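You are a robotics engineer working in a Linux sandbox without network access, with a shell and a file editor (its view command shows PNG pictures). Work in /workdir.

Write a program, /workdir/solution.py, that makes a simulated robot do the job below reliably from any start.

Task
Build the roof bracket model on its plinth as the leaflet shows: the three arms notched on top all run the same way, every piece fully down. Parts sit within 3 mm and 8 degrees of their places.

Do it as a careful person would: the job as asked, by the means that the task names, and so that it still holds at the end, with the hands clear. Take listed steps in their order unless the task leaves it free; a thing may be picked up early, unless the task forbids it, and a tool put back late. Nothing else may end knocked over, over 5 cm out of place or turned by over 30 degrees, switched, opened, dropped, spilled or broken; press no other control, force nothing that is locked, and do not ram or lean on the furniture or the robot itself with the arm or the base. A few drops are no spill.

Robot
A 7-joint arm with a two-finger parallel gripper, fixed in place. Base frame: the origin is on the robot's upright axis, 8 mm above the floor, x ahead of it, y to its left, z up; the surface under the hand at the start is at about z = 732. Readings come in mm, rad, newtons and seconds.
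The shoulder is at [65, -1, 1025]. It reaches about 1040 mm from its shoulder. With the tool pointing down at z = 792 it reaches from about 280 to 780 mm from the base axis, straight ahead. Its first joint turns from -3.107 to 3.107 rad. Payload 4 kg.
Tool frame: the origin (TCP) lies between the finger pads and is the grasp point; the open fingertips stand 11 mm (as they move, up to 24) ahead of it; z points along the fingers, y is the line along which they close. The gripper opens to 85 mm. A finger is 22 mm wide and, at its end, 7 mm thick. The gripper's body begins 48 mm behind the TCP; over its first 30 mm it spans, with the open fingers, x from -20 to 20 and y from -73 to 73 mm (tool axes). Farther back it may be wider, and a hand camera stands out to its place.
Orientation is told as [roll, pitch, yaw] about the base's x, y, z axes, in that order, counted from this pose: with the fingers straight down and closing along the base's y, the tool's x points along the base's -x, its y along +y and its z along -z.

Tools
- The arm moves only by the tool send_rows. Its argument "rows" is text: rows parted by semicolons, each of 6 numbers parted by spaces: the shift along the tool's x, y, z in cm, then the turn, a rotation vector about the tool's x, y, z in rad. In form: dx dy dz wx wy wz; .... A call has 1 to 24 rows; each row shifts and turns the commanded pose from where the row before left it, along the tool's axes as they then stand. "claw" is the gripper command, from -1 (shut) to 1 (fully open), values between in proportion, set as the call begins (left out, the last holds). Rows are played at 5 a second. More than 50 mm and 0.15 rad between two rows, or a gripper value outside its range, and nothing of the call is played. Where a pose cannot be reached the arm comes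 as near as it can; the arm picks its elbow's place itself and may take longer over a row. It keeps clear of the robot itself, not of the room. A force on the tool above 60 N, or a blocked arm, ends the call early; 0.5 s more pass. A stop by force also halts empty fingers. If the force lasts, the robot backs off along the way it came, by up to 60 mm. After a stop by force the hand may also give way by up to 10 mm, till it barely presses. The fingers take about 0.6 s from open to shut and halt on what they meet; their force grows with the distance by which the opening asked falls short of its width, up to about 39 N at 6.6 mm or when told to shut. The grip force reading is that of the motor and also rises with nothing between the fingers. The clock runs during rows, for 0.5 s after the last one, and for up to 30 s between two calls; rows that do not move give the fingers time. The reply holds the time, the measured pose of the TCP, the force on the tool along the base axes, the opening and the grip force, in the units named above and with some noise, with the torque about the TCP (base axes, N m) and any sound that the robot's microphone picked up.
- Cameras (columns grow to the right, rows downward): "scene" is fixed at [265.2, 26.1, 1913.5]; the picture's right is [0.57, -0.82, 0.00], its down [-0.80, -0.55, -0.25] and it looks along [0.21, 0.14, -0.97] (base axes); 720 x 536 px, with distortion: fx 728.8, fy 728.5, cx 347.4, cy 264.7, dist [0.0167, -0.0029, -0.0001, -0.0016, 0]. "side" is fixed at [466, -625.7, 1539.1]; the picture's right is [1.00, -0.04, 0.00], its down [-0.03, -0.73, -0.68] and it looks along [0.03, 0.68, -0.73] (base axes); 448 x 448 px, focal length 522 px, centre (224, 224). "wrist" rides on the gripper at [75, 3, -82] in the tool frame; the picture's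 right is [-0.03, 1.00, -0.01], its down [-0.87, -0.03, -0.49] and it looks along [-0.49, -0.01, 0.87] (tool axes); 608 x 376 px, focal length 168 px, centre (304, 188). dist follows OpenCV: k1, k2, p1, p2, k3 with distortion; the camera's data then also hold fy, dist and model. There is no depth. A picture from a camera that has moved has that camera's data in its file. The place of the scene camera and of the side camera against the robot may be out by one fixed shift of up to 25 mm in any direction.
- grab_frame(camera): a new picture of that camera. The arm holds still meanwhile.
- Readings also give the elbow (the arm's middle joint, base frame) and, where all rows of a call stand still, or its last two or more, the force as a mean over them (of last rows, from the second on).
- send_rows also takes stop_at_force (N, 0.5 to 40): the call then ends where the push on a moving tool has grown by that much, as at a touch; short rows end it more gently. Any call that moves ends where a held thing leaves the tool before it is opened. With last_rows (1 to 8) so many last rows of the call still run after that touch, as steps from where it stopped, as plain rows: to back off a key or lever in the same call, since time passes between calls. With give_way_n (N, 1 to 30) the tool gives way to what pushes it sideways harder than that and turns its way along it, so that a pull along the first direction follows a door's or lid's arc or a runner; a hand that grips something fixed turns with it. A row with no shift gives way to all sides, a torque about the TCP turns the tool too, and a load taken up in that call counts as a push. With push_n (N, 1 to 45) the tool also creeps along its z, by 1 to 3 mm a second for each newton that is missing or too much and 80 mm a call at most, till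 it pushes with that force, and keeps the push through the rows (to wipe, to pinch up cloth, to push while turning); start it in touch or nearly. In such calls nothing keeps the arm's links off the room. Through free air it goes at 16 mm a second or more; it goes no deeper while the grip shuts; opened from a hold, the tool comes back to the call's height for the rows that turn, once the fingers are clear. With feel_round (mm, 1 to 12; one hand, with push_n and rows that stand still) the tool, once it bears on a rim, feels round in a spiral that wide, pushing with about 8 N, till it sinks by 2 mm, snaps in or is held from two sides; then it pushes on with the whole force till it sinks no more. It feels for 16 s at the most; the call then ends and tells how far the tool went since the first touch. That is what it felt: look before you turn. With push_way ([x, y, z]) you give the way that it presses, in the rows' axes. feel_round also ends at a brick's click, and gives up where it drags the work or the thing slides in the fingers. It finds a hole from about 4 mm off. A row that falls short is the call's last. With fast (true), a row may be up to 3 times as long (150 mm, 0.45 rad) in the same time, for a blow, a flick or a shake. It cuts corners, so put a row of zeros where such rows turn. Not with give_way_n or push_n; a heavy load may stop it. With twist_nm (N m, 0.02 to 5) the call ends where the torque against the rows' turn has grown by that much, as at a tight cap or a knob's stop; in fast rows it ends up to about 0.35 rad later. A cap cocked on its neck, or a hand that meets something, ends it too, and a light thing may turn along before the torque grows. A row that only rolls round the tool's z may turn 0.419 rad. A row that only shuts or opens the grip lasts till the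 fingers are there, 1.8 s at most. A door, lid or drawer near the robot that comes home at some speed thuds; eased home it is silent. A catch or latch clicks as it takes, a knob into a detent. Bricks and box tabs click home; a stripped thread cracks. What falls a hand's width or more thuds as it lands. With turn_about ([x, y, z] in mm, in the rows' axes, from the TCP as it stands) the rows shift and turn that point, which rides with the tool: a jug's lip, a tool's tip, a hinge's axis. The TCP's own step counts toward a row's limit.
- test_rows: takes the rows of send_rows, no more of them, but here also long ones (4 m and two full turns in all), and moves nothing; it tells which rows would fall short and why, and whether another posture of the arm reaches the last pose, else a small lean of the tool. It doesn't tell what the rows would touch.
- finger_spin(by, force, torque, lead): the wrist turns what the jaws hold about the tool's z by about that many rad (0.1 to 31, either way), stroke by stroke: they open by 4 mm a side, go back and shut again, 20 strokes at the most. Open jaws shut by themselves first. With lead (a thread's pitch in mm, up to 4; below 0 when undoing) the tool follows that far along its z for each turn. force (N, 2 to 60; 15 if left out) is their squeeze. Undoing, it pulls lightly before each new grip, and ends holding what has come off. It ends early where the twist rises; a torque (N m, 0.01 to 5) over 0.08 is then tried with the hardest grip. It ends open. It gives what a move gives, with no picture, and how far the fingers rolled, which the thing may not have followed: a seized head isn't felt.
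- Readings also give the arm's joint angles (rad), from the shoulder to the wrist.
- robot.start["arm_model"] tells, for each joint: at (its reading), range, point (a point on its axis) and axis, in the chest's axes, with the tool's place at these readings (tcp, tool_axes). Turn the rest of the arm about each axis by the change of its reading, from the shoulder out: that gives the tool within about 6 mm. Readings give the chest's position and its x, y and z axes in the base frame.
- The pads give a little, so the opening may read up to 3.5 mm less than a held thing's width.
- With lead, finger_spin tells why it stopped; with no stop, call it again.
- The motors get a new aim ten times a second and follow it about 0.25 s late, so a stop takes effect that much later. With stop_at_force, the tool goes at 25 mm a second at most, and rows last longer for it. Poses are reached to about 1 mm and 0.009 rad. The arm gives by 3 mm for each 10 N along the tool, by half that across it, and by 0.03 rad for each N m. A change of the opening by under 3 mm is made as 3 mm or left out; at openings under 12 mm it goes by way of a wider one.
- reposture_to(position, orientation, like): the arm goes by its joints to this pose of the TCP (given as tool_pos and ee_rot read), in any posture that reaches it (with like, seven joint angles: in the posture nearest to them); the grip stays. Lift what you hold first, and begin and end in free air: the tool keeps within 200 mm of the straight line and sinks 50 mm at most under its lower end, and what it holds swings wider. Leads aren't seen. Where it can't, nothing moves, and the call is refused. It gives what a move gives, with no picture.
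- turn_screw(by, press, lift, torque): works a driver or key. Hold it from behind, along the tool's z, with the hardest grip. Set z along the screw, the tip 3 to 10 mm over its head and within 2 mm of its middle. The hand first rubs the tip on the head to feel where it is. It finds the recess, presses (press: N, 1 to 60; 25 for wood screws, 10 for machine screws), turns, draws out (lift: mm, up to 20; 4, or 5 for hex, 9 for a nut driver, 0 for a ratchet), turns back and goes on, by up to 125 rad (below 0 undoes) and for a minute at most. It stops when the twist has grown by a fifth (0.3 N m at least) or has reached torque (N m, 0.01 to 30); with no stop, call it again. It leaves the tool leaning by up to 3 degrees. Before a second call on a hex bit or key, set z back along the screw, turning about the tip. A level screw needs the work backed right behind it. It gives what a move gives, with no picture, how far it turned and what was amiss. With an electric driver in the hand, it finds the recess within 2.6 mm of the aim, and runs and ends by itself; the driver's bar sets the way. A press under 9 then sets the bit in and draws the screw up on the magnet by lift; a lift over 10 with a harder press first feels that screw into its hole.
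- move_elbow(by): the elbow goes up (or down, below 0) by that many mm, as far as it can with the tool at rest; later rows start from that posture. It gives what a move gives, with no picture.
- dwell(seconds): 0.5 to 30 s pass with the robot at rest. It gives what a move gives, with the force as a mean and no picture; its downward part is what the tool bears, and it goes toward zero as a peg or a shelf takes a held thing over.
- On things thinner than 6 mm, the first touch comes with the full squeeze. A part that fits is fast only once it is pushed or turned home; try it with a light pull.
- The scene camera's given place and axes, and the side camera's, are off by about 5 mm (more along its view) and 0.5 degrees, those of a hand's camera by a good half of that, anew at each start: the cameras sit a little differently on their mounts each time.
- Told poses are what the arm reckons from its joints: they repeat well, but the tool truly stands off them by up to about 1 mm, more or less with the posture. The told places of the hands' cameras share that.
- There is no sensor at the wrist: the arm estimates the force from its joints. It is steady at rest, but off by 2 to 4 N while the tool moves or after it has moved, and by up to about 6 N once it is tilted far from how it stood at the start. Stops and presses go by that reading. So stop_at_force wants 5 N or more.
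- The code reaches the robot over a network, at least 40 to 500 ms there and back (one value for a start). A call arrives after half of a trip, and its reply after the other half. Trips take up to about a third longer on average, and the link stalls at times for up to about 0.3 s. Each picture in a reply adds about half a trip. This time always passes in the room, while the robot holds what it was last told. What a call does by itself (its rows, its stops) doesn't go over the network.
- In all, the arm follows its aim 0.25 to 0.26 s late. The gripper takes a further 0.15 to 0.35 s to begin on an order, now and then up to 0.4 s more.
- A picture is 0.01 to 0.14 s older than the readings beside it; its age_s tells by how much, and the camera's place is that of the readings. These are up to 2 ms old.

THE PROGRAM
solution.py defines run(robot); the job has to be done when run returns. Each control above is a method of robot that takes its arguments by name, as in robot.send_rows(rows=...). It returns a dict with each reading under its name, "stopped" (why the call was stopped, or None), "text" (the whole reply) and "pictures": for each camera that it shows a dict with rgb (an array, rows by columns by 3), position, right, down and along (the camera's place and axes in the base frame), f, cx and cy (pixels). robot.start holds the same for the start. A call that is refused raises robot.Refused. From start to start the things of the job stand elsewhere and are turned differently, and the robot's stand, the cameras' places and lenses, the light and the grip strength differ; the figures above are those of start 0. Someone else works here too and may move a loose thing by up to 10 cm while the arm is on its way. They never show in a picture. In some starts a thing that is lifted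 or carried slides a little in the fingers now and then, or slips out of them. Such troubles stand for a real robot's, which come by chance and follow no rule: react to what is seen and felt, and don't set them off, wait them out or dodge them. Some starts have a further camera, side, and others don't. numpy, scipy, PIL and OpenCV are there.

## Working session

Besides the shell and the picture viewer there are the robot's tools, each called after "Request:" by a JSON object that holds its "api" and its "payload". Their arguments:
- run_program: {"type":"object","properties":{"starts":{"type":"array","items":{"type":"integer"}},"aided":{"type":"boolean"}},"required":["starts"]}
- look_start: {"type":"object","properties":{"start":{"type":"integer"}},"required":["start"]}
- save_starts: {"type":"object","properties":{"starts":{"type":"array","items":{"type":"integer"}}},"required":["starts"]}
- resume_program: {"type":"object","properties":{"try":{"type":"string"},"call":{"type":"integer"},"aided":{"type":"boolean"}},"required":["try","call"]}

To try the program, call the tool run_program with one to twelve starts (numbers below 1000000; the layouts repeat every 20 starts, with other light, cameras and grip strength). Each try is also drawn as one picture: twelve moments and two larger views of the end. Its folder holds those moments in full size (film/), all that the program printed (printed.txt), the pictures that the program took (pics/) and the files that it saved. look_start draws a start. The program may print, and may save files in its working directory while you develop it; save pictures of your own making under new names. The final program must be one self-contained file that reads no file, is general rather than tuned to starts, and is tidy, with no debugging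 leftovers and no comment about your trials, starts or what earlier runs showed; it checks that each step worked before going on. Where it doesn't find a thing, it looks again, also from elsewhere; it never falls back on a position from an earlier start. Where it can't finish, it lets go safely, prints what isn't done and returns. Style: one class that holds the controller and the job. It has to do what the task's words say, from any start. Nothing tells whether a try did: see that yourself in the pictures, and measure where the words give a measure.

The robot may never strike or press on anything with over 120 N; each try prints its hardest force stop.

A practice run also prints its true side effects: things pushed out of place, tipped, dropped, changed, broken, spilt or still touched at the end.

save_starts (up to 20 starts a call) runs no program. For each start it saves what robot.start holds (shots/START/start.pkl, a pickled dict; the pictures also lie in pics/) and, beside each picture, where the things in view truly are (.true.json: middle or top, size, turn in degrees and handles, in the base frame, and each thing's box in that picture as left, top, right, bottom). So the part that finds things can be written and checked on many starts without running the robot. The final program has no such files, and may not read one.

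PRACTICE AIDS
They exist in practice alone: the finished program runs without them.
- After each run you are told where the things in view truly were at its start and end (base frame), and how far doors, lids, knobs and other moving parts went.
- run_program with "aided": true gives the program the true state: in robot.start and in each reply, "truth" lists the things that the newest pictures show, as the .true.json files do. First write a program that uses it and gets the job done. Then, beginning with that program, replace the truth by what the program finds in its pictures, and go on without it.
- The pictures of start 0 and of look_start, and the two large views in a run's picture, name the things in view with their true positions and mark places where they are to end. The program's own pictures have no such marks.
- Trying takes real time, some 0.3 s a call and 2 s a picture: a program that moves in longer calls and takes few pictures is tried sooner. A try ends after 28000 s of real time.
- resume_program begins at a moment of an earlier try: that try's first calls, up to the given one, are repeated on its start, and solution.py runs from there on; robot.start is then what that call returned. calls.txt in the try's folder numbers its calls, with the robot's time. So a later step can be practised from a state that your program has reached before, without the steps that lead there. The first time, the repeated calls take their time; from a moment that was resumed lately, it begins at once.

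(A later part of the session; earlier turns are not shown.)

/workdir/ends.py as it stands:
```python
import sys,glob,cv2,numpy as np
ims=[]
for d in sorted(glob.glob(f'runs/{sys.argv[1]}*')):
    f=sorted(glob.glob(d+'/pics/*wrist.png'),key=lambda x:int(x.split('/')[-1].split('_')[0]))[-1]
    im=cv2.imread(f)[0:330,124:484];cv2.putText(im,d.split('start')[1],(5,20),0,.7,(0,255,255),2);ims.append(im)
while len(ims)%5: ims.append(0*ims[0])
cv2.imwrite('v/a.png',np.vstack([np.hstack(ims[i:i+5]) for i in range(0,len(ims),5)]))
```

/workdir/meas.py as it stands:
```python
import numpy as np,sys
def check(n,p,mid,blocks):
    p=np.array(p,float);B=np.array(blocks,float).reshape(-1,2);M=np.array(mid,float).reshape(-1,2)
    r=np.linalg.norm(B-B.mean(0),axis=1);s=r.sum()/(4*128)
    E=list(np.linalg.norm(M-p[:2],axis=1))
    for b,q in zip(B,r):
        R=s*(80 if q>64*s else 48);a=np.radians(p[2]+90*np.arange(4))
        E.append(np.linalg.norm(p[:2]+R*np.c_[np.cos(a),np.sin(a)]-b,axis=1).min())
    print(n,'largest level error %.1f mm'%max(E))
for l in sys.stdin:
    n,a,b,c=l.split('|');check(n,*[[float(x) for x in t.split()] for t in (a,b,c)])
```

View /workdir/v/a.png

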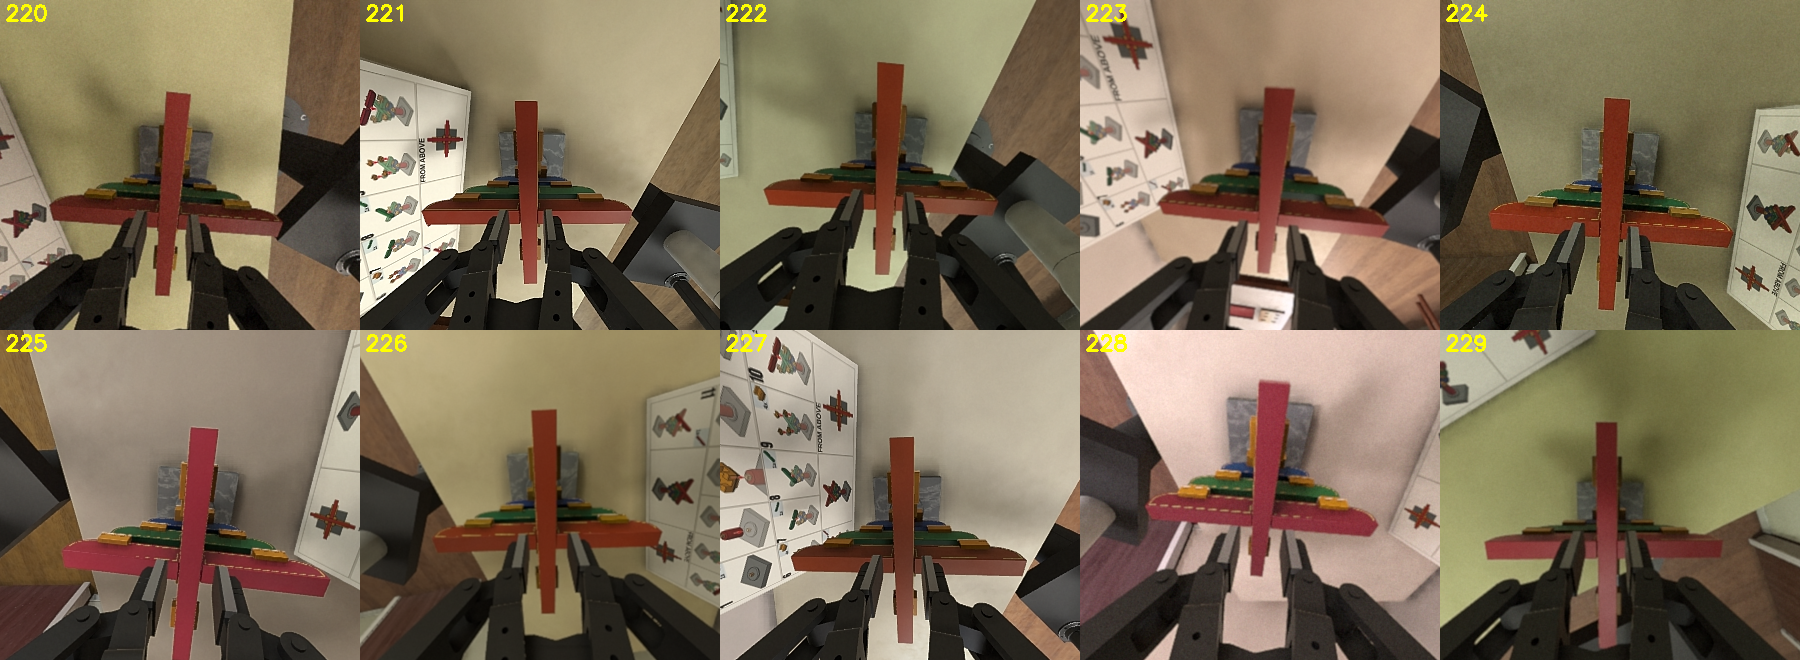

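View /workdir/runs/033_start223/film.png

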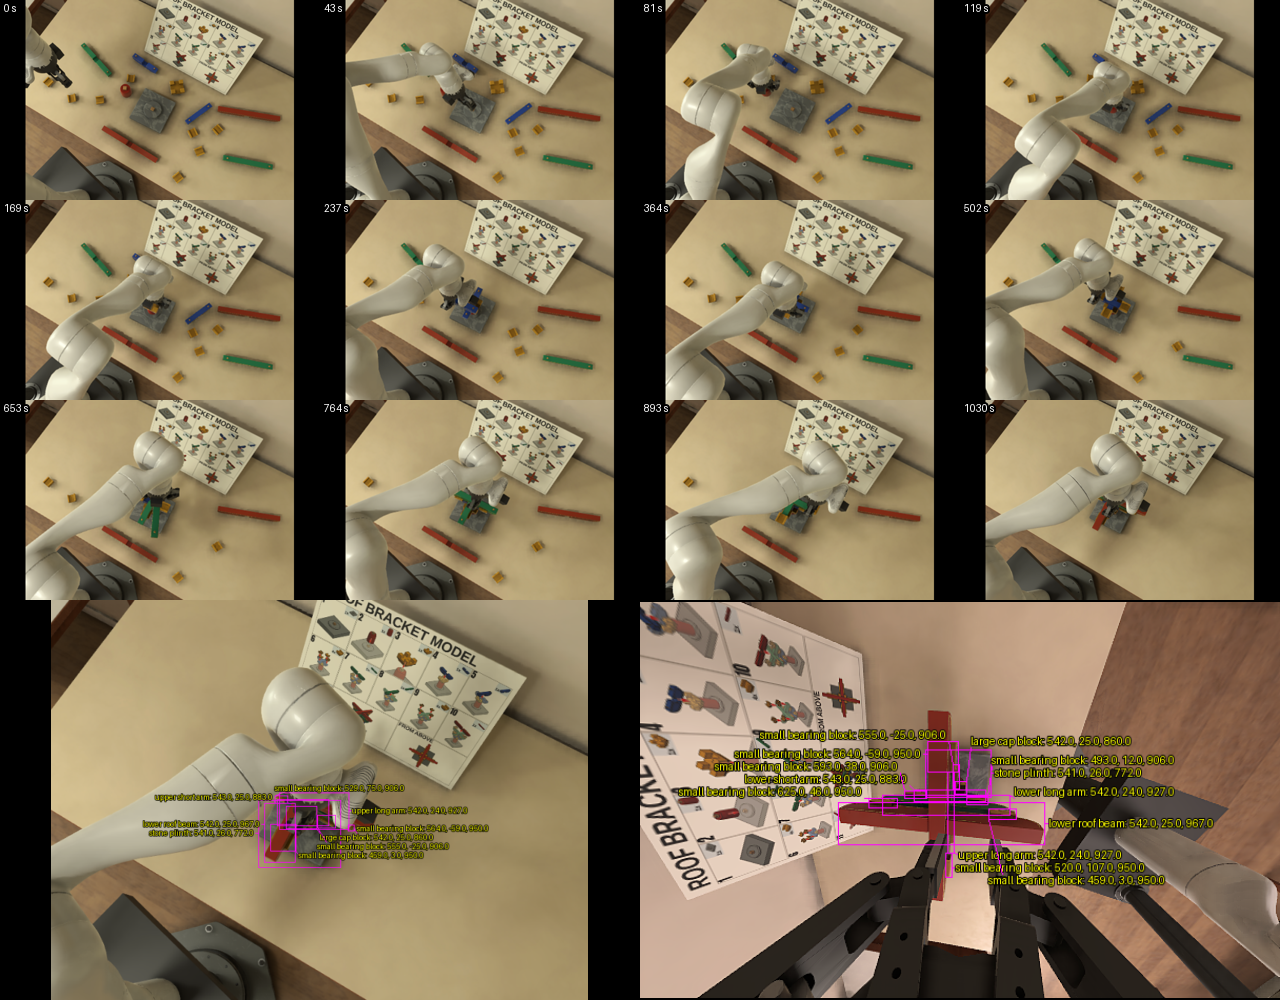

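Request:
{"api": "run_program", "payload": {"starts": [230,231,232,233,234,235,236,237,238,239]}}

```text
start 230: the program ran to its end; ended at 825 s after 574 calls; force stops 0; side effects: none; picture: runs/034_start230/film.png
truly, at the start (base frame, mm): stone plinth middle [364.0, 399.0, 758.0], turned -129.0 degrees; model column middle [345.0, 201.0, 770.0], turned -53.0 degrees; large cap block middle [633.0, 308.0, 753.0], turned 26.0 degrees; lower short arm middle [576.0, 163.0, 754.0], turned 98.0 degrees; upper short arm middle [708.0, 364.0, 754.0], turned 122.0 degrees; small bearing block middle [209.0, 293.0, 748.0], turned -3.0 degrees; small bearing block middle [367.0, 657.0, 748.0], turned 51.0 degrees; small bearing block middle [137.0, 574.0, 748.0], turned 144.0 degrees; small bearing block middle [351.0, 588.0, 748.0], turned -179.0 degrees; lower long arm middle [7.0, 535.0, 754.0], turned 58.0 degrees; upper long arm middle [87.0, 448.0, 754.0], turned -114.0 degrees; small bearing block middle [820.0, 71.0, 748.0], turned 152.0 degrees; small bearing block middle [770.0, 88.0, 748.0], turned 77.0 degrees; small bearing block middle [696.0, 150.0, 748.0], turned 32.0 degrees; small bearing block middle [477.0, 39.0, 748.0], turned -148.0 degrees; lower roof beam middle [230.0, 446.0, 751.0], turned 52.0 degrees
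truly, at the end (base frame, mm): stone plinth middle [364.0, 399.0, 758.0], turned -129.0 degrees; model column middle [365.0, 399.0, 804.0], turned -38.0 degrees; large cap block middle [365.0, 399.0, 844.0], turned 52.0 degrees; lower short arm middle [365.0, 399.0, 866.0], turned 52.0 degrees; upper short arm middle [365.0, 398.0, 866.0], turned -38.0 degrees; small bearing block middle [396.0, 438.0, 889.0], turned 52.0 degrees; small bearing block middle [326.0, 429.0, 889.0], turned 142.0 degrees; small bearing block middle [405.0, 367.0, 889.0], turned -38.0 degrees; small bearing block middle [334.0, 360.0, 889.0], turned -129.0 degrees; lower long arm middle [365.0, 399.0, 909.0], turned 52.0 degrees; upper long arm middle [365.0, 399.0, 909.0], turned -38.0 degrees; small bearing block middle [430.0, 347.0, 932.0], turned 141.0 degrees; small bearing block middle [299.0, 451.0, 932.0], turned 141.0 degrees; small bearing block middle [313.0, 333.0, 932.0], turned 51.0 degrees; small bearing block middle [417.0, 464.0, 932.0], turned -129.0 degrees; lower roof beam middle [365.0, 399.0, 948.0], turned -129.0 degrees
Setback: the upper long slipped out of the fingers.
The model is built.

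start 231: the program ran to its end; ended at 973 s after 552 calls; force stops 0; side effects: none; picture: runs/034_start231/film.png
truly, at the start (base frame, mm): stone plinth middle [530.0, 271.0, 758.0], turned -53.0 degrees; model column middle [439.0, 98.0, 770.0], turned -2.0 degrees; large cap block middle [109.0, 545.0, 753.0], turned 50.0 degrees; lower short arm middle [348.0, 485.0, 754.0], turned -155.0 degrees; upper short arm middle [609.0, 167.0, 754.0], turned 65.0 degrees; small bearing block middle [180.0, 337.0, 748.0], turned 42.0 degrees; small bearing block middle [456.0, 550.0, 748.0], turned -129.0 degrees; small bearing block middle [498.0, -66.0, 748.0], turned 168.0 degrees; small bearing block middle [256.0, 402.0, 748.0], turned 173.0 degrees; lower long arm middle [209.0, 682.0, 754.0], turned -6.0 degrees; upper long arm middle [374.0, 167.0, 754.0], turned 17.0 degrees; small bearing block middle [593.0, -173.0, 748.0], turned 121.0 degrees; small bearing block middle [646.0, 123.0, 748.0], turned -135.0 degrees; small bearing block middle [545.0, 55.0, 748.0], turned 20.0 degrees; small bearing block middle [698.0, 186.0, 748.0], turned 15.0 degrees; lower roof beam middle [640.0, -6.0, 751.0], turned -131.0 degrees
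truly, at the end (base frame, mm): stone plinth middle [530.0, 271.0, 758.0], turned -53.0 degrees; model column middle [530.0, 272.0, 802.0], turned 37.0 degrees; large cap block middle [530.0, 271.0, 841.0], turned 37.0 degrees; lower short arm middle [530.0, 271.0, 863.0], turned -143.0 degrees; upper short arm middle [530.0, 271.0, 863.0], turned -53.0 degrees; small bearing block middle [579.0, 207.0, 927.0], turned -53.0 degrees; small bearing block middle [500.0, 310.0, 885.0], turned 127.0 degrees; small bearing block middle [465.0, 222.0, 927.0], turned -143.0 degrees; small bearing block middle [594.0, 321.0, 927.0], turned -142.0 degrees; lower long arm middle [530.0, 272.0, 905.0], turned 37.0 degrees; upper long arm middle [530.0, 271.0, 905.0], turned 127.0 degrees; small bearing block middle [480.0, 336.0, 927.0], turned -52.0 degrees; small bearing block middle [569.0, 301.0, 885.0], turned -143.0 degrees; small bearing block middle [560.0, 233.0, 885.0], turned -53.0 degrees; small bearing block middle [491.0, 241.0, 885.0], turned 37.0 degrees; lower roof beam middle [529.0, 271.0, 943.0], turned -143.0 degrees
Setback: the lower beam slipped out of the fingers.
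The model is built.

start 232: the program ran to its end; ended at 1018 s after 661 calls; force stops 0; side effects: none; picture: runs/034_start232/film.png
truly, at the start (base frame, mm): stone plinth middle [545.0, 251.0, 769.0], turned 149.0 degrees; model column middle [348.0, 265.0, 782.0], turned 88.0 degrees; large cap block middle [457.0, -260.0, 764.0], turned -83.0 degrees; lower short arm middle [263.0, 639.0, 766.0], turned -143.0 degrees; upper short arm middle [554.0, 74.0, 766.0], turned 42.0 degrees; small bearing block middle [214.0, 524.0, 759.0], turned -153.0 degrees; small bearing block middle [380.0, 699.0, 759.0], turned -22.0 degrees; small bearing block middle [393.0, 560.0, 759.0], turned 93.0 degrees; small bearing block middle [608.0, 403.0, 759.0], turned -46.0 degrees; lower long arm middle [707.0, -282.0, 766.0], turned -110.0 degrees; upper long arm middle [375.0, 72.0, 766.0], turned -44.0 degrees; small bearing block middle [630.0, -84.0, 759.0], turned -180.0 degrees; small bearing block middle [352.0, -54.0, 759.0], turned 37.0 degrees; small bearing block middle [282.0, -54.0, 759.0], turned -76.0 degrees; small bearing block middle [351.0, -352.0, 759.0], turned 163.0 degrees; lower roof beam middle [323.0, 372.0, 762.0], turned 177.0 degrees
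truly, at the end (base frame, mm): stone plinth middle [545.0, 251.0, 769.0], turned 149.0 degrees; model column middle [545.0, 250.0, 816.0], turned 150.0 degrees; large cap block middle [545.0, 251.0, 858.0], turned -30.0 degrees; lower short arm middle [544.0, 251.0, 881.0], turned -120.0 degrees; upper short arm middle [544.0, 251.0, 881.0], turned -30.0 degrees; small bearing block middle [501.0, 179.0, 948.0], turned -121.0 degrees; small bearing block middle [618.0, 207.0, 948.0], turned -31.0 degrees; small bearing block middle [588.0, 225.0, 904.0], turned -31.0 degrees; small bearing block middle [570.0, 295.0, 904.0], turned 59.0 degrees; lower long arm middle [545.0, 252.0, 925.0], turned 59.0 degrees; upper long arm middle [544.0, 252.0, 925.0], turned -31.0 degrees; small bearing block middle [518.0, 207.0, 904.0], turned -121.0 degrees; small bearing block middle [500.0, 278.0, 904.0], turned -31.0 degrees; small bearing block middle [588.0, 326.0, 948.0], turned 59.0 degrees; small bearing block middle [471.0, 295.0, 948.0], turned 149.0 degrees; lower roof beam middle [543.0, 251.0, 965.0], turned -121.0 degrees
Setback: the block can't be lined up as it is held.
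Setback: the lower beam slipped out of the fingers.
The model is built.

start 233: the program ran to its end; ended at 759 s after 533 calls; force stops 0; side effects: none; picture: runs/034_start233/film.png
truly, at the start (base frame, mm): stone plinth middle [593.0, 23.0, 766.0], turned 173.0 degrees; model column middle [679.0, 224.0, 778.0], turned 170.0 degrees; large cap block middle [593.0, 400.0, 761.0], turned 146.0 degrees; lower short arm middle [564.0, -277.0, 763.0], turned 81.0 degrees; upper short arm middle [409.0, 105.0, 763.0], turned 89.0 degrees; small bearing block middle [582.0, 310.0, 756.0], turned 98.0 degrees; small bearing block middle [746.0, 265.0, 756.0], turned -120.0 degrees; small bearing block middle [699.0, 434.0, 756.0], turned -174.0 degrees; small bearing block middle [433.0, -64.0, 756.0], turned -24.0 degrees; lower long arm middle [591.0, -109.0, 763.0], turned 174.0 degrees; upper long arm middle [519.0, 184.0, 763.0], turned -6.0 degrees; small bearing block middle [615.0, -380.0, 756.0], turned 61.0 degrees; small bearing block middle [655.0, -247.0, 756.0], turned 76.0 degrees; small bearing block middle [715.0, -403.0, 756.0], turned -53.0 degrees; small bearing block middle [758.0, -158.0, 756.0], turned 25.0 degrees; lower roof beam middle [388.0, 498.0, 759.0], turned 73.0 degrees
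truly, at the end (base frame, mm): stone plinth middle [593.0, 23.0, 766.0], turned 173.0 degrees; model column middle [593.0, 24.0, 811.0], turned 173.0 degrees; large cap block middle [593.0, 23.0, 850.0], turned 83.0 degrees; lower short arm middle [593.0, 23.0, 872.0], turned -97.0 degrees; upper short arm middle [592.0, 23.0, 872.0], turned -7.0 degrees; small bearing block middle [675.0, 12.0, 936.0], turned -8.0 degrees; small bearing block middle [587.0, -26.0, 894.0], turned 83.0 degrees; small bearing block middle [604.0, 104.0, 936.0], turned -98.0 degrees; small bearing block middle [641.0, 17.0, 894.0], turned -7.0 degrees; lower long arm middle [593.0, 23.0, 914.0], turned -97.0 degrees; upper long arm middle [594.0, 23.0, 914.0], turned -8.0 degrees; small bearing block middle [513.0, 34.0, 936.0], turned 172.0 degrees; small bearing block middle [599.0, 72.0, 894.0], turned -97.0 degrees; small bearing block middle [583.0, -58.0, 936.0], turned 82.0 degrees; small bearing block middle [544.0, 30.0, 894.0], turned -7.0 degrees; lower roof beam middle [593.0, 23.0, 952.0], turned 82.0 degrees
Setback: the block slipped out of the fingers.
The model is built.

start 234: the program ran to its end; ended at 863 s after 537 calls; force stops 0; side effects: none; picture: runs/034_start234/film.png
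truly, at the start (base frame, mm): stone plinth middle [548.0, 208.0, 765.0], turned 129.0 degrees; model column middle [272.0, 296.0, 776.0], turned 157.0 degrees; large cap block middle [869.0, 95.0, 760.0], turned -25.0 degrees; lower short arm middle [188.0, 461.0, 761.0], turned 110.0 degrees; upper short arm middle [353.0, 342.0, 761.0], turned 97.0 degrees; small bearing block middle [506.0, 656.0, 755.0], turned -114.0 degrees; small bearing block middle [340.0, 483.0, 755.0], turned -156.0 degrees; small bearing block middle [158.0, 640.0, 755.0], turned 44.0 degrees; small bearing block middle [366.0, 536.0, 755.0], turned 152.0 degrees; lower long arm middle [286.0, 668.0, 761.0], turned 156.0 degrees; upper long arm middle [498.0, 465.0, 761.0], turned 106.0 degrees; small bearing block middle [395.0, 19.0, 755.0], turned -19.0 degrees; small bearing block middle [799.0, -56.0, 755.0], turned 74.0 degrees; small bearing block middle [372.0, 95.0, 755.0], turned -71.0 degrees; small bearing block middle [629.0, -111.0, 755.0], turned -137.0 degrees; lower roof beam middle [547.0, 73.0, 758.0], turned 20.0 degrees
truly, at the end (base frame, mm): stone plinth middle [548.0, 208.0, 765.0], turned 129.0 degrees; model column middle [548.0, 208.0, 808.0], turned 129.0 degrees; large cap block middle [548.0, 208.0, 846.0], turned 39.0 degrees; lower short arm middle [548.0, 208.0, 868.0], turned 39.0 degrees; upper short arm middle [548.0, 208.0, 868.0], turned -51.0 degrees; small bearing block middle [598.0, 145.0, 930.0], turned 129.0 degrees; small bearing block middle [518.0, 245.0, 889.0], turned 129.0 degrees; small bearing block middle [498.0, 269.0, 930.0], turned -51.0 degrees; small bearing block middle [485.0, 158.0, 930.0], turned -141.0 degrees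; lower long arm middle [548.0, 208.0, 908.0], turned 39.0 degrees; upper long arm middle [548.0, 208.0, 908.0], turned -51.0 degrees; small bearing block middle [511.0, 178.0, 889.0], turned 39.0 degrees; small bearing block middle [609.0, 257.0, 930.0], turned 39.0 degrees; small bearing block middle [585.0, 237.0, 889.0], turned 39.0 degrees; small bearing block middle [578.0, 171.0, 889.0], turned 129.0 degrees; lower roof beam middle [547.0, 208.0, 946.0], turned 39.0 degrees
The model is built.

start 235: the program ran to its end; ended at 800 s after 539 calls; force stops 0; side effects: none; picture: runs/034_start235/film.png
truly, at the start (base frame, mm): stone plinth middle [493.0, 431.0, 764.0], turned 54.0 degrees; model column middle [494.0, 566.0, 775.0], turned 122.0 degrees; large cap block middle [593.0, 47.0, 759.0], turned -140.0 degrees; lower short arm middle [181.0, 473.0, 760.0], turned -33.0 degrees; upper short arm middle [629.0, 270.0, 760.0], turned 43.0 degrees; small bearing block middle [407.0, 352.0, 753.0], turned 134.0 degrees; small bearing block middle [284.0, 482.0, 753.0], turned -98.0 degrees; small bearing block middle [200.0, 550.0, 753.0], turned 111.0 degrees; small bearing block middle [419.0, 514.0, 753.0], turned -9.0 degrees; lower long arm middle [237.0, 670.0, 760.0], turned 45.0 degrees; upper long arm middle [858.0, 118.0, 760.0], turned 171.0 degrees; small bearing block middle [560.0, 162.0, 753.0], turned 71.0 degrees; small bearing block middle [669.0, 397.0, 753.0], turned -55.0 degrees; small bearing block middle [521.0, 229.0, 753.0], turned 166.0 degrees; small bearing block middle [792.0, 294.0, 753.0], turned -179.0 degrees; lower roof beam middle [792.0, -6.0, 757.0], turned 135.0 degrees
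truly, at the end (base frame, mm): stone plinth middle [493.0, 431.0, 764.0], turned 54.0 degrees; model column middle [493.0, 431.0, 808.0], turned 145.0 degrees; large cap block middle [493.0, 431.0, 847.0], turned -126.0 degrees; lower short arm middle [493.0, 431.0, 869.0], turned -126.0 degrees; upper short arm middle [493.0, 431.0, 869.0], turned -36.0 degrees; small bearing block middle [454.0, 459.0, 891.0], turned -35.0 degrees; small bearing block middle [533.0, 403.0, 891.0], turned 144.0 degrees; small bearing block middle [427.0, 478.0, 932.0], turned -35.0 degrees; small bearing block middle [464.0, 392.0, 891.0], turned -126.0 degrees; lower long arm middle [493.0, 432.0, 911.0], turned 54.0 degrees; upper long arm middle [493.0, 432.0, 911.0], turned 145.0 degrees; small bearing block middle [559.0, 385.0, 932.0], turned -35.0 degrees; small bearing block middle [445.0, 366.0, 932.0], turned 54.0 degrees; small bearing block middle [521.0, 471.0, 891.0], turned -126.0 degrees; small bearing block middle [541.0, 498.0, 932.0], turned -126.0 degrees; lower roof beam middle [493.0, 431.0, 949.0], turned 54.0 degrees
The model is built.

start 236: the program ran to its end; ended at 802 s after 557 calls; force stops 0; side effects: none; picture: runs/034_start236/film.png
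truly, at the start (base frame, mm): stone plinth middle [504.0, 264.0, 753.0], turned -145.0 degrees; model column middle [339.0, 474.0, 765.0], turned -133.0 degrees; large cap block middle [682.0, 263.0, 748.0], turned -49.0 degrees; lower short arm middle [151.0, 727.0, 749.0], turned -143.0 degrees; upper short arm middle [595.0, -129.0, 749.0], turned 136.0 degrees; small bearing block middle [545.0, 603.0, 742.0], turned 105.0 degrees; small bearing block middle [216.0, 399.0, 742.0], turned 11.0 degrees; small bearing block middle [202.0, 489.0, 742.0], turned 101.0 degrees; small bearing block middle [427.0, 636.0, 742.0], turned 59.0 degrees; lower long arm middle [765.0, 51.0, 749.0], turned -107.0 degrees; upper long arm middle [470.0, 470.0, 749.0], turned 59.0 degrees; small bearing block middle [371.0, 312.0, 742.0], turned 131.0 degrees; small bearing block middle [472.0, 120.0, 742.0], turned -88.0 degrees; small bearing block middle [755.0, 209.0, 742.0], turned -16.0 degrees; small bearing block middle [554.0, 23.0, 742.0], turned 14.0 degrees; lower roof beam middle [819.0, 269.0, 745.0], turned 137.0 degrees
truly, at the end (base frame, mm): stone plinth middle [504.0, 264.0, 753.0], turned -145.0 degrees; model column middle [504.0, 264.0, 800.0], turned -145.0 degrees; large cap block middle [504.0, 264.0, 841.0], turned -55.0 degrees; lower short arm middle [504.0, 264.0, 864.0], turned -145.0 degrees; upper short arm middle [504.0, 264.0, 864.0], turned 125.0 degrees; small bearing block middle [433.0, 215.0, 931.0], turned 35.0 degrees; small bearing block middle [574.0, 314.0, 931.0], turned 35.0 degrees; small bearing block middle [553.0, 194.0, 931.0], turned -55.0 degrees; small bearing block middle [454.0, 334.0, 931.0], turned 125.0 degrees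; lower long arm middle [504.0, 264.0, 908.0], turned 35.0 degrees; upper long arm middle [504.0, 264.0, 908.0], turned -55.0 degrees; small bearing block middle [462.0, 234.0, 887.0], turned 35.0 degrees; small bearing block middle [546.0, 293.0, 887.0], turned 35.0 degrees; small bearing block middle [474.0, 306.0, 887.0], turned 125.0 degrees; small bearing block middle [533.0, 222.0, 887.0], turned -55.0 degrees; lower roof beam middle [504.0, 264.0, 949.0], turned -145.0 degrees
Setback: the block slipped out of the fingers.
Setback: the upper long slipped out of the fingers.
The model is built.

start 237: the program ran to its end; ended at 908 s after 554 calls; force stops 0; side effects: none; picture: runs/034_start237/film.png
truly, at the start (base frame, mm): stone plinth middle [452.0, 415.0, 759.0], turned 151.0 degrees; model column middle [430.0, 595.0, 770.0], turned 70.0 degrees; large cap block middle [219.0, 400.0, 755.0], turned 160.0 degrees; lower short arm middle [328.0, 514.0, 756.0], turned -104.0 degrees; upper short arm middle [615.0, 320.0, 756.0], turned -134.0 degrees; small bearing block middle [74.0, 694.0, 750.0], turned 42.0 degrees; small bearing block middle [142.0, 687.0, 750.0], turned 39.0 degrees; small bearing block middle [149.0, 493.0, 750.0], turned 117.0 degrees; small bearing block middle [145.0, 593.0, 750.0], turned -34.0 degrees; lower long arm middle [277.0, 562.0, 756.0], turned 43.0 degrees; upper long arm middle [656.0, 424.0, 756.0], turned 164.0 degrees; small bearing block middle [530.0, 161.0, 750.0], turned 175.0 degrees; small bearing block middle [583.0, 218.0, 750.0], turned 35.0 degrees; small bearing block middle [851.0, 225.0, 750.0], turned -9.0 degrees; small bearing block middle [764.0, 127.0, 750.0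], turned -81.0 degrees; lower roof beam middle [719.0, 227.0, 753.0], turned 41.0 degrees
truly, at the end (base frame, mm): stone plinth middle [452.0, 415.0, 759.0], turned 151.0 degrees; model column middle [452.0, 415.0, 800.0], turned 61.0 degrees; large cap block middle [452.0, 415.0, 835.0], turned 151.0 degrees; lower short arm middle [452.0, 415.0, 855.0], turned -119.0 degrees; upper short arm middle [453.0, 415.0, 855.0], turned 151.0 degrees; small bearing block middle [387.0, 450.0, 913.0], turned -29.0 degrees; small bearing block middle [488.0, 480.0, 914.0], turned 61.0 degrees; small bearing block middle [492.0, 394.0, 875.0], turned -28.0 degrees; small bearing block middle [414.0, 436.0, 875.0], turned 151.0 degrees; lower long arm middle [452.0, 415.0, 893.0], turned 61.0 degrees; upper long arm middle [452.0, 415.0, 893.0], turned -29.0 degrees; small bearing block middle [430.0, 375.0, 875.0], turned -119.0 degrees; small bearing block middle [474.0, 454.0, 875.0], turned 61.0 degrees; small bearing block middle [517.0, 379.0, 913.0], turned -29.0 degrees; small bearing block middle [416.0, 350.0, 913.0], turned -119.0 degrees; lower roof beam middle [452.0, 414.0, 928.0], turned 61.0 degrees
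Setback: the block slipped out of the fingers.
The model is built.

start 238: the program ran to its end; ended at 829 s after 585 calls; force stops 0; side effects: none; picture: runs/034_start238/film.png
truly, at the start (base frame, mm): stone plinth middle [487.0, 320.0, 768.0], turned 137.0 degrees; model column middle [268.0, 480.0, 779.0], turned 12.0 degrees; large cap block middle [441.0, 208.0, 763.0], turned -130.0 degrees; lower short arm middle [751.0, 303.0, 764.0], turned -131.0 degrees; upper short arm middle [774.0, 193.0, 764.0], turned 49.0 degrees; small bearing block middle [353.0, 663.0, 758.0], turned -24.0 degrees; small bearing block middle [369.0, 273.0, 758.0], turned 35.0 degrees; small bearing block middle [153.0, 513.0, 758.0], turned 59.0 degrees; small bearing block middle [526.0, 494.0, 758.0], turned 85.0 degrees; lower long arm middle [726.0, 89.0, 764.0], turned 20.0 degrees; upper long arm middle [333.0, 388.0, 764.0], turned -173.0 degrees; small bearing block middle [591.0, 60.0, 758.0], turned 55.0 degrees; small bearing block middle [591.0, 270.0, 758.0], turned 28.0 degrees; small bearing block middle [796.0, 44.0, 758.0], turned -7.0 degrees; small bearing block middle [899.0, 126.0, 758.0], turned 95.0 degrees; lower roof beam middle [210.0, 675.0, 761.0], turned 107.0 degrees
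truly, at the end (base frame, mm): stone plinth middle [487.0, 320.0, 768.0], turned 137.0 degrees; model column middle [488.0, 320.0, 809.0], turned -42.0 degrees; large cap block middle [487.0, 320.0, 846.0], turned -42.0 degrees; lower short arm middle [487.0, 320.0, 867.0], turned -133.0 degrees; upper short arm middle [487.0, 320.0, 867.0], turned -42.0 degrees; small bearing block middle [539.0, 376.0, 927.0], turned 47.0 degrees; small bearing block middle [521.0, 289.0, 888.0], turned -43.0 degrees; small bearing block middle [435.0, 264.0, 927.0], turned 47.0 degrees; small bearing block middle [456.0, 286.0, 888.0], turned 47.0 degrees; lower long arm middle [487.0, 320.0, 906.0], turned 47.0 degrees; upper long arm middle [487.0, 320.0, 906.0], turned -43.0 degrees; small bearing block middle [453.0, 351.0, 887.0], turned -42.0 degrees; small bearing block middle [518.0, 353.0, 888.0], turned 47.0 degrees; small bearing block middle [543.0, 268.0, 927.0], turned -42.0 degrees; small bearing block middle [431.0, 372.0, 927.0], turned -42.0 degrees; lower roof beam middle [488.0, 320.0, 942.0], turned 47.0 degrees
Setback: the block slipped out of the fingers.
The model is built.

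start 239: the program ran to its end; ended at 991 s after 686 calls; force stops 0; side effects: none; picture: runs/034_start239/film.png
truly, at the start (base frame, mm): stone plinth middle [466.0, 287.0, 762.0], turned 21.0 degrees; model column middle [128.0, 431.0, 774.0], turned 29.0 degrees; large cap block middle [660.0, 161.0, 756.0], turned 69.0 degrees; lower short arm middle [502.0, 489.0, 758.0], turned -28.0 degrees; upper short arm middle [508.0, 80.0, 758.0], turned 119.0 degrees; small bearing block middle [318.0, 680.0, 751.0], turned -24.0 degrees; small bearing block middle [78.0, 569.0, 751.0], turned -166.0 degrees; small bearing block middle [171.0, 347.0, 751.0], turned 171.0 degrees; small bearing block middle [448.0, 713.0, 751.0], turned 3.0 degrees; lower long arm middle [385.0, 583.0, 758.0], turned -145.0 degrees; upper long arm middle [152.0, 698.0, 758.0], turned -161.0 degrees; small bearing block middle [502.0, -26.0, 751.0], turned -114.0 degrees; small bearing block middle [332.0, 115.0, 751.0], turned 8.0 degrees; small bearing block middle [432.0, -11.0, 751.0], turned -105.0 degrees; small bearing block middle [613.0, 243.0, 751.0], turned -158.0 degrees; lower roof beam middle [246.0, 501.0, 754.0], turned -28.0 degrees
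truly, at the end (base frame, mm): stone plinth middle [466.0, 287.0, 762.0], turned 21.0 degrees; model column middle [466.0, 287.0, 807.0], turned -70.0 degrees; large cap block middle [466.0, 287.0, 847.0], turned 111.0 degrees; lower short arm middle [466.0, 287.0, 869.0], turned 21.0 degrees; upper short arm middle [466.0, 286.0, 869.0], turned -69.0 degrees; small bearing block middle [388.0, 258.0, 934.0], turned -159.0 degrees; small bearing block middle [496.0, 210.0, 934.0], turned -69.0 degrees; small bearing block middle [484.0, 240.0, 892.0], turned -69.0 degrees; small bearing block middle [437.0, 365.0, 934.0], turned 111.0 degrees; lower long arm middle [466.0, 287.0, 912.0], turned -159.0 degrees; upper long arm middle [467.0, 288.0, 912.0], turned 111.0 degrees; small bearing block middle [544.0, 317.0, 934.0], turned -159.0 degrees; small bearing block middle [419.0, 269.0, 892.0], turned 20.0 degrees; small bearing block middle [449.0, 334.0, 892.0], turned -69.0 degrees; small bearing block middle [513.0, 305.0, 892.0], turned -159.0 degrees; lower roof beam middle [466.0, 287.0, 951.0], turned -159.0 degrees
Setback: the lower long slipped out of the fingers.
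Setback: the lower beam slipped out of the fingers.
The model is built.
```

```bash
cd /workdir && python3 ends.py 034; python3 meas.py <<'EOF'
230|364 399 -129|365 399 365 398|396 438 326 429 405 367 334 360 430 347 299 451 313 333 417 464
231|530 271 -53|530 272 529 271|579 207 500 310 465 222 594 321 480 336 569 301 560 233 491 241
232|545 251 149|545 250 544 252 543 251|501 179 618 207 588 225 570 295 518 207 500 278 588 326 471 295
233|593 23 173|593 24 592 23 594 23|675 12 587 -26 604 104 641 17 513 34 599 72 583 -58 544 30
234|548 208 129|547 208|598 145 518 245 498 269 485 158 511 178 609 257 585 237 578 171
235|493 431 54|493 432|454 459 533 403 427 478 464 392 559 385 445 366 521 471 541 498
236|504 264 -145|504 264|433 215 574 314 553 194 454 334 462 234 546 293 474 306 533 222
237|452 415 151|453 415 452 414|387 450 488 480 492 394 414 436 430 375 474 454 517 379 416 350
238|487 320 137|488 320|539 376 521 289 435 264 456 286 453 351 518 353 543 268 431 372
239|466 287 21|466 286 467 288|388 258 496 210 484 240 437 365 544 317 419 269 449 334 513 305
EOF
cmp solution.py runs/034_start239/solution.py && cmp solution.py runs/033_start220/solution.py && echo same file; cat runs/03[34]*/printed.txt | sort | uniq -c; echo tries with slips: $(grep -l slipped runs/03[34]*/printed.txt | wc -l) slips: $(cat runs/03[34]*/printed.txt | grep -c slipped); grep -nE "truth|open\(|pickle|imwrite|HOOKS|DEV" solution.py; grep -c "^class " solution.py
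```

```text
230 largest level error 2.1 mm
231 largest level error 1.4 mm
232 largest level error 2.0 mm
233 largest level error 1.6 mm
234 largest level error 1.3 mm
235 largest level error 1.7 mm
236 largest level error 0.8 mm
237 largest level error 1.2 mm
238 largest level error 1.0 mm
239 largest level error 1.4 mm
same file
      2 Setback: the block can't be lined up as it is held.
      6 Setback: the block slipped out of the fingers.
      1 Setback: the column slipped out of the fingers.
      3 Setback: the lower beam slipped out of the fingers.
      1 Setback: the lower long slipped out of the fingers.
      1 Setback: the upper long does not go down.
      1 Setback: the upper long is not where it was.
      2 Setback: the upper long slipped out of the fingers.
     20 The model is built.
tries with slips: 10 slips: 13
1
```

View /workdir/v/a.png

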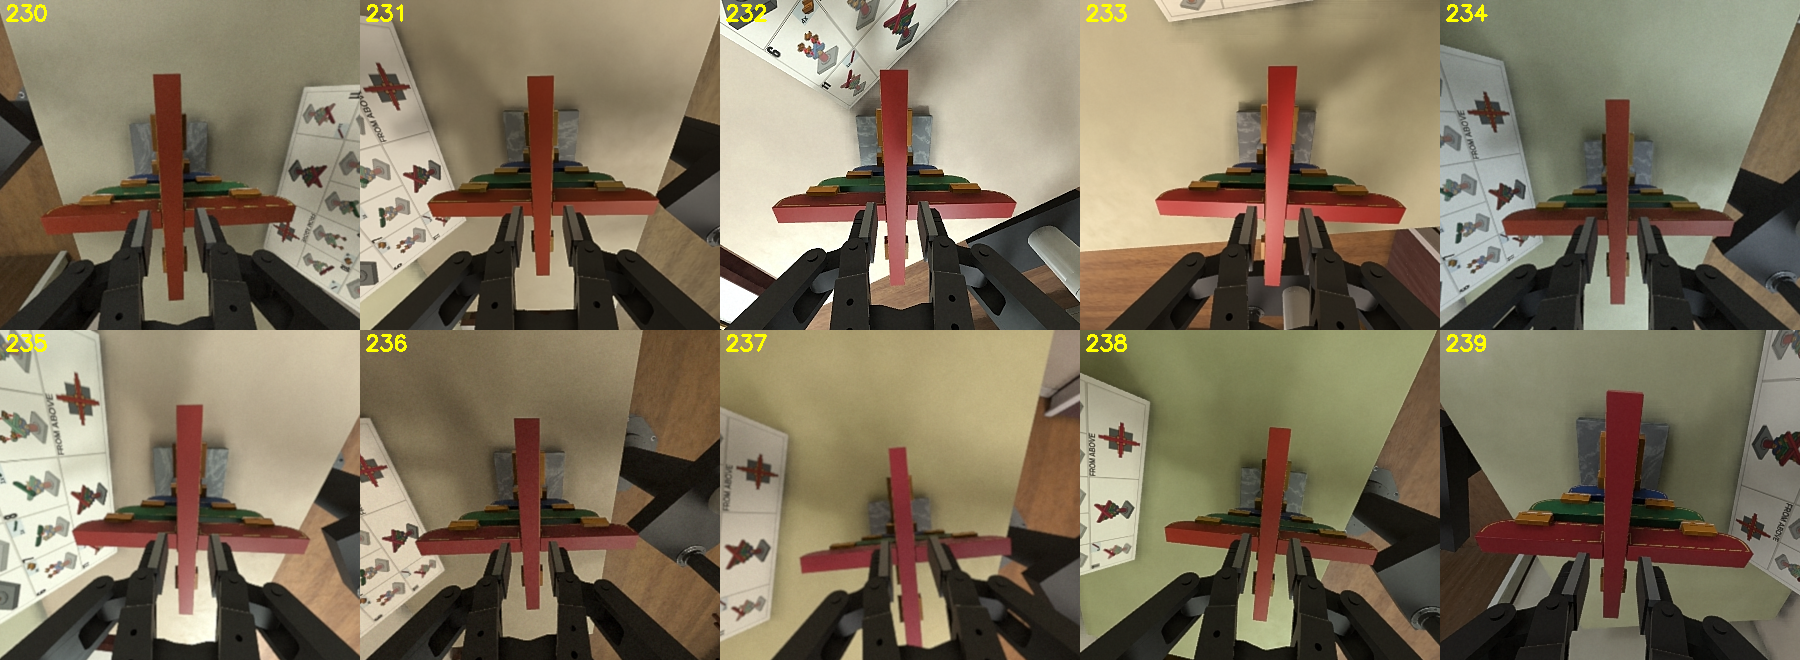

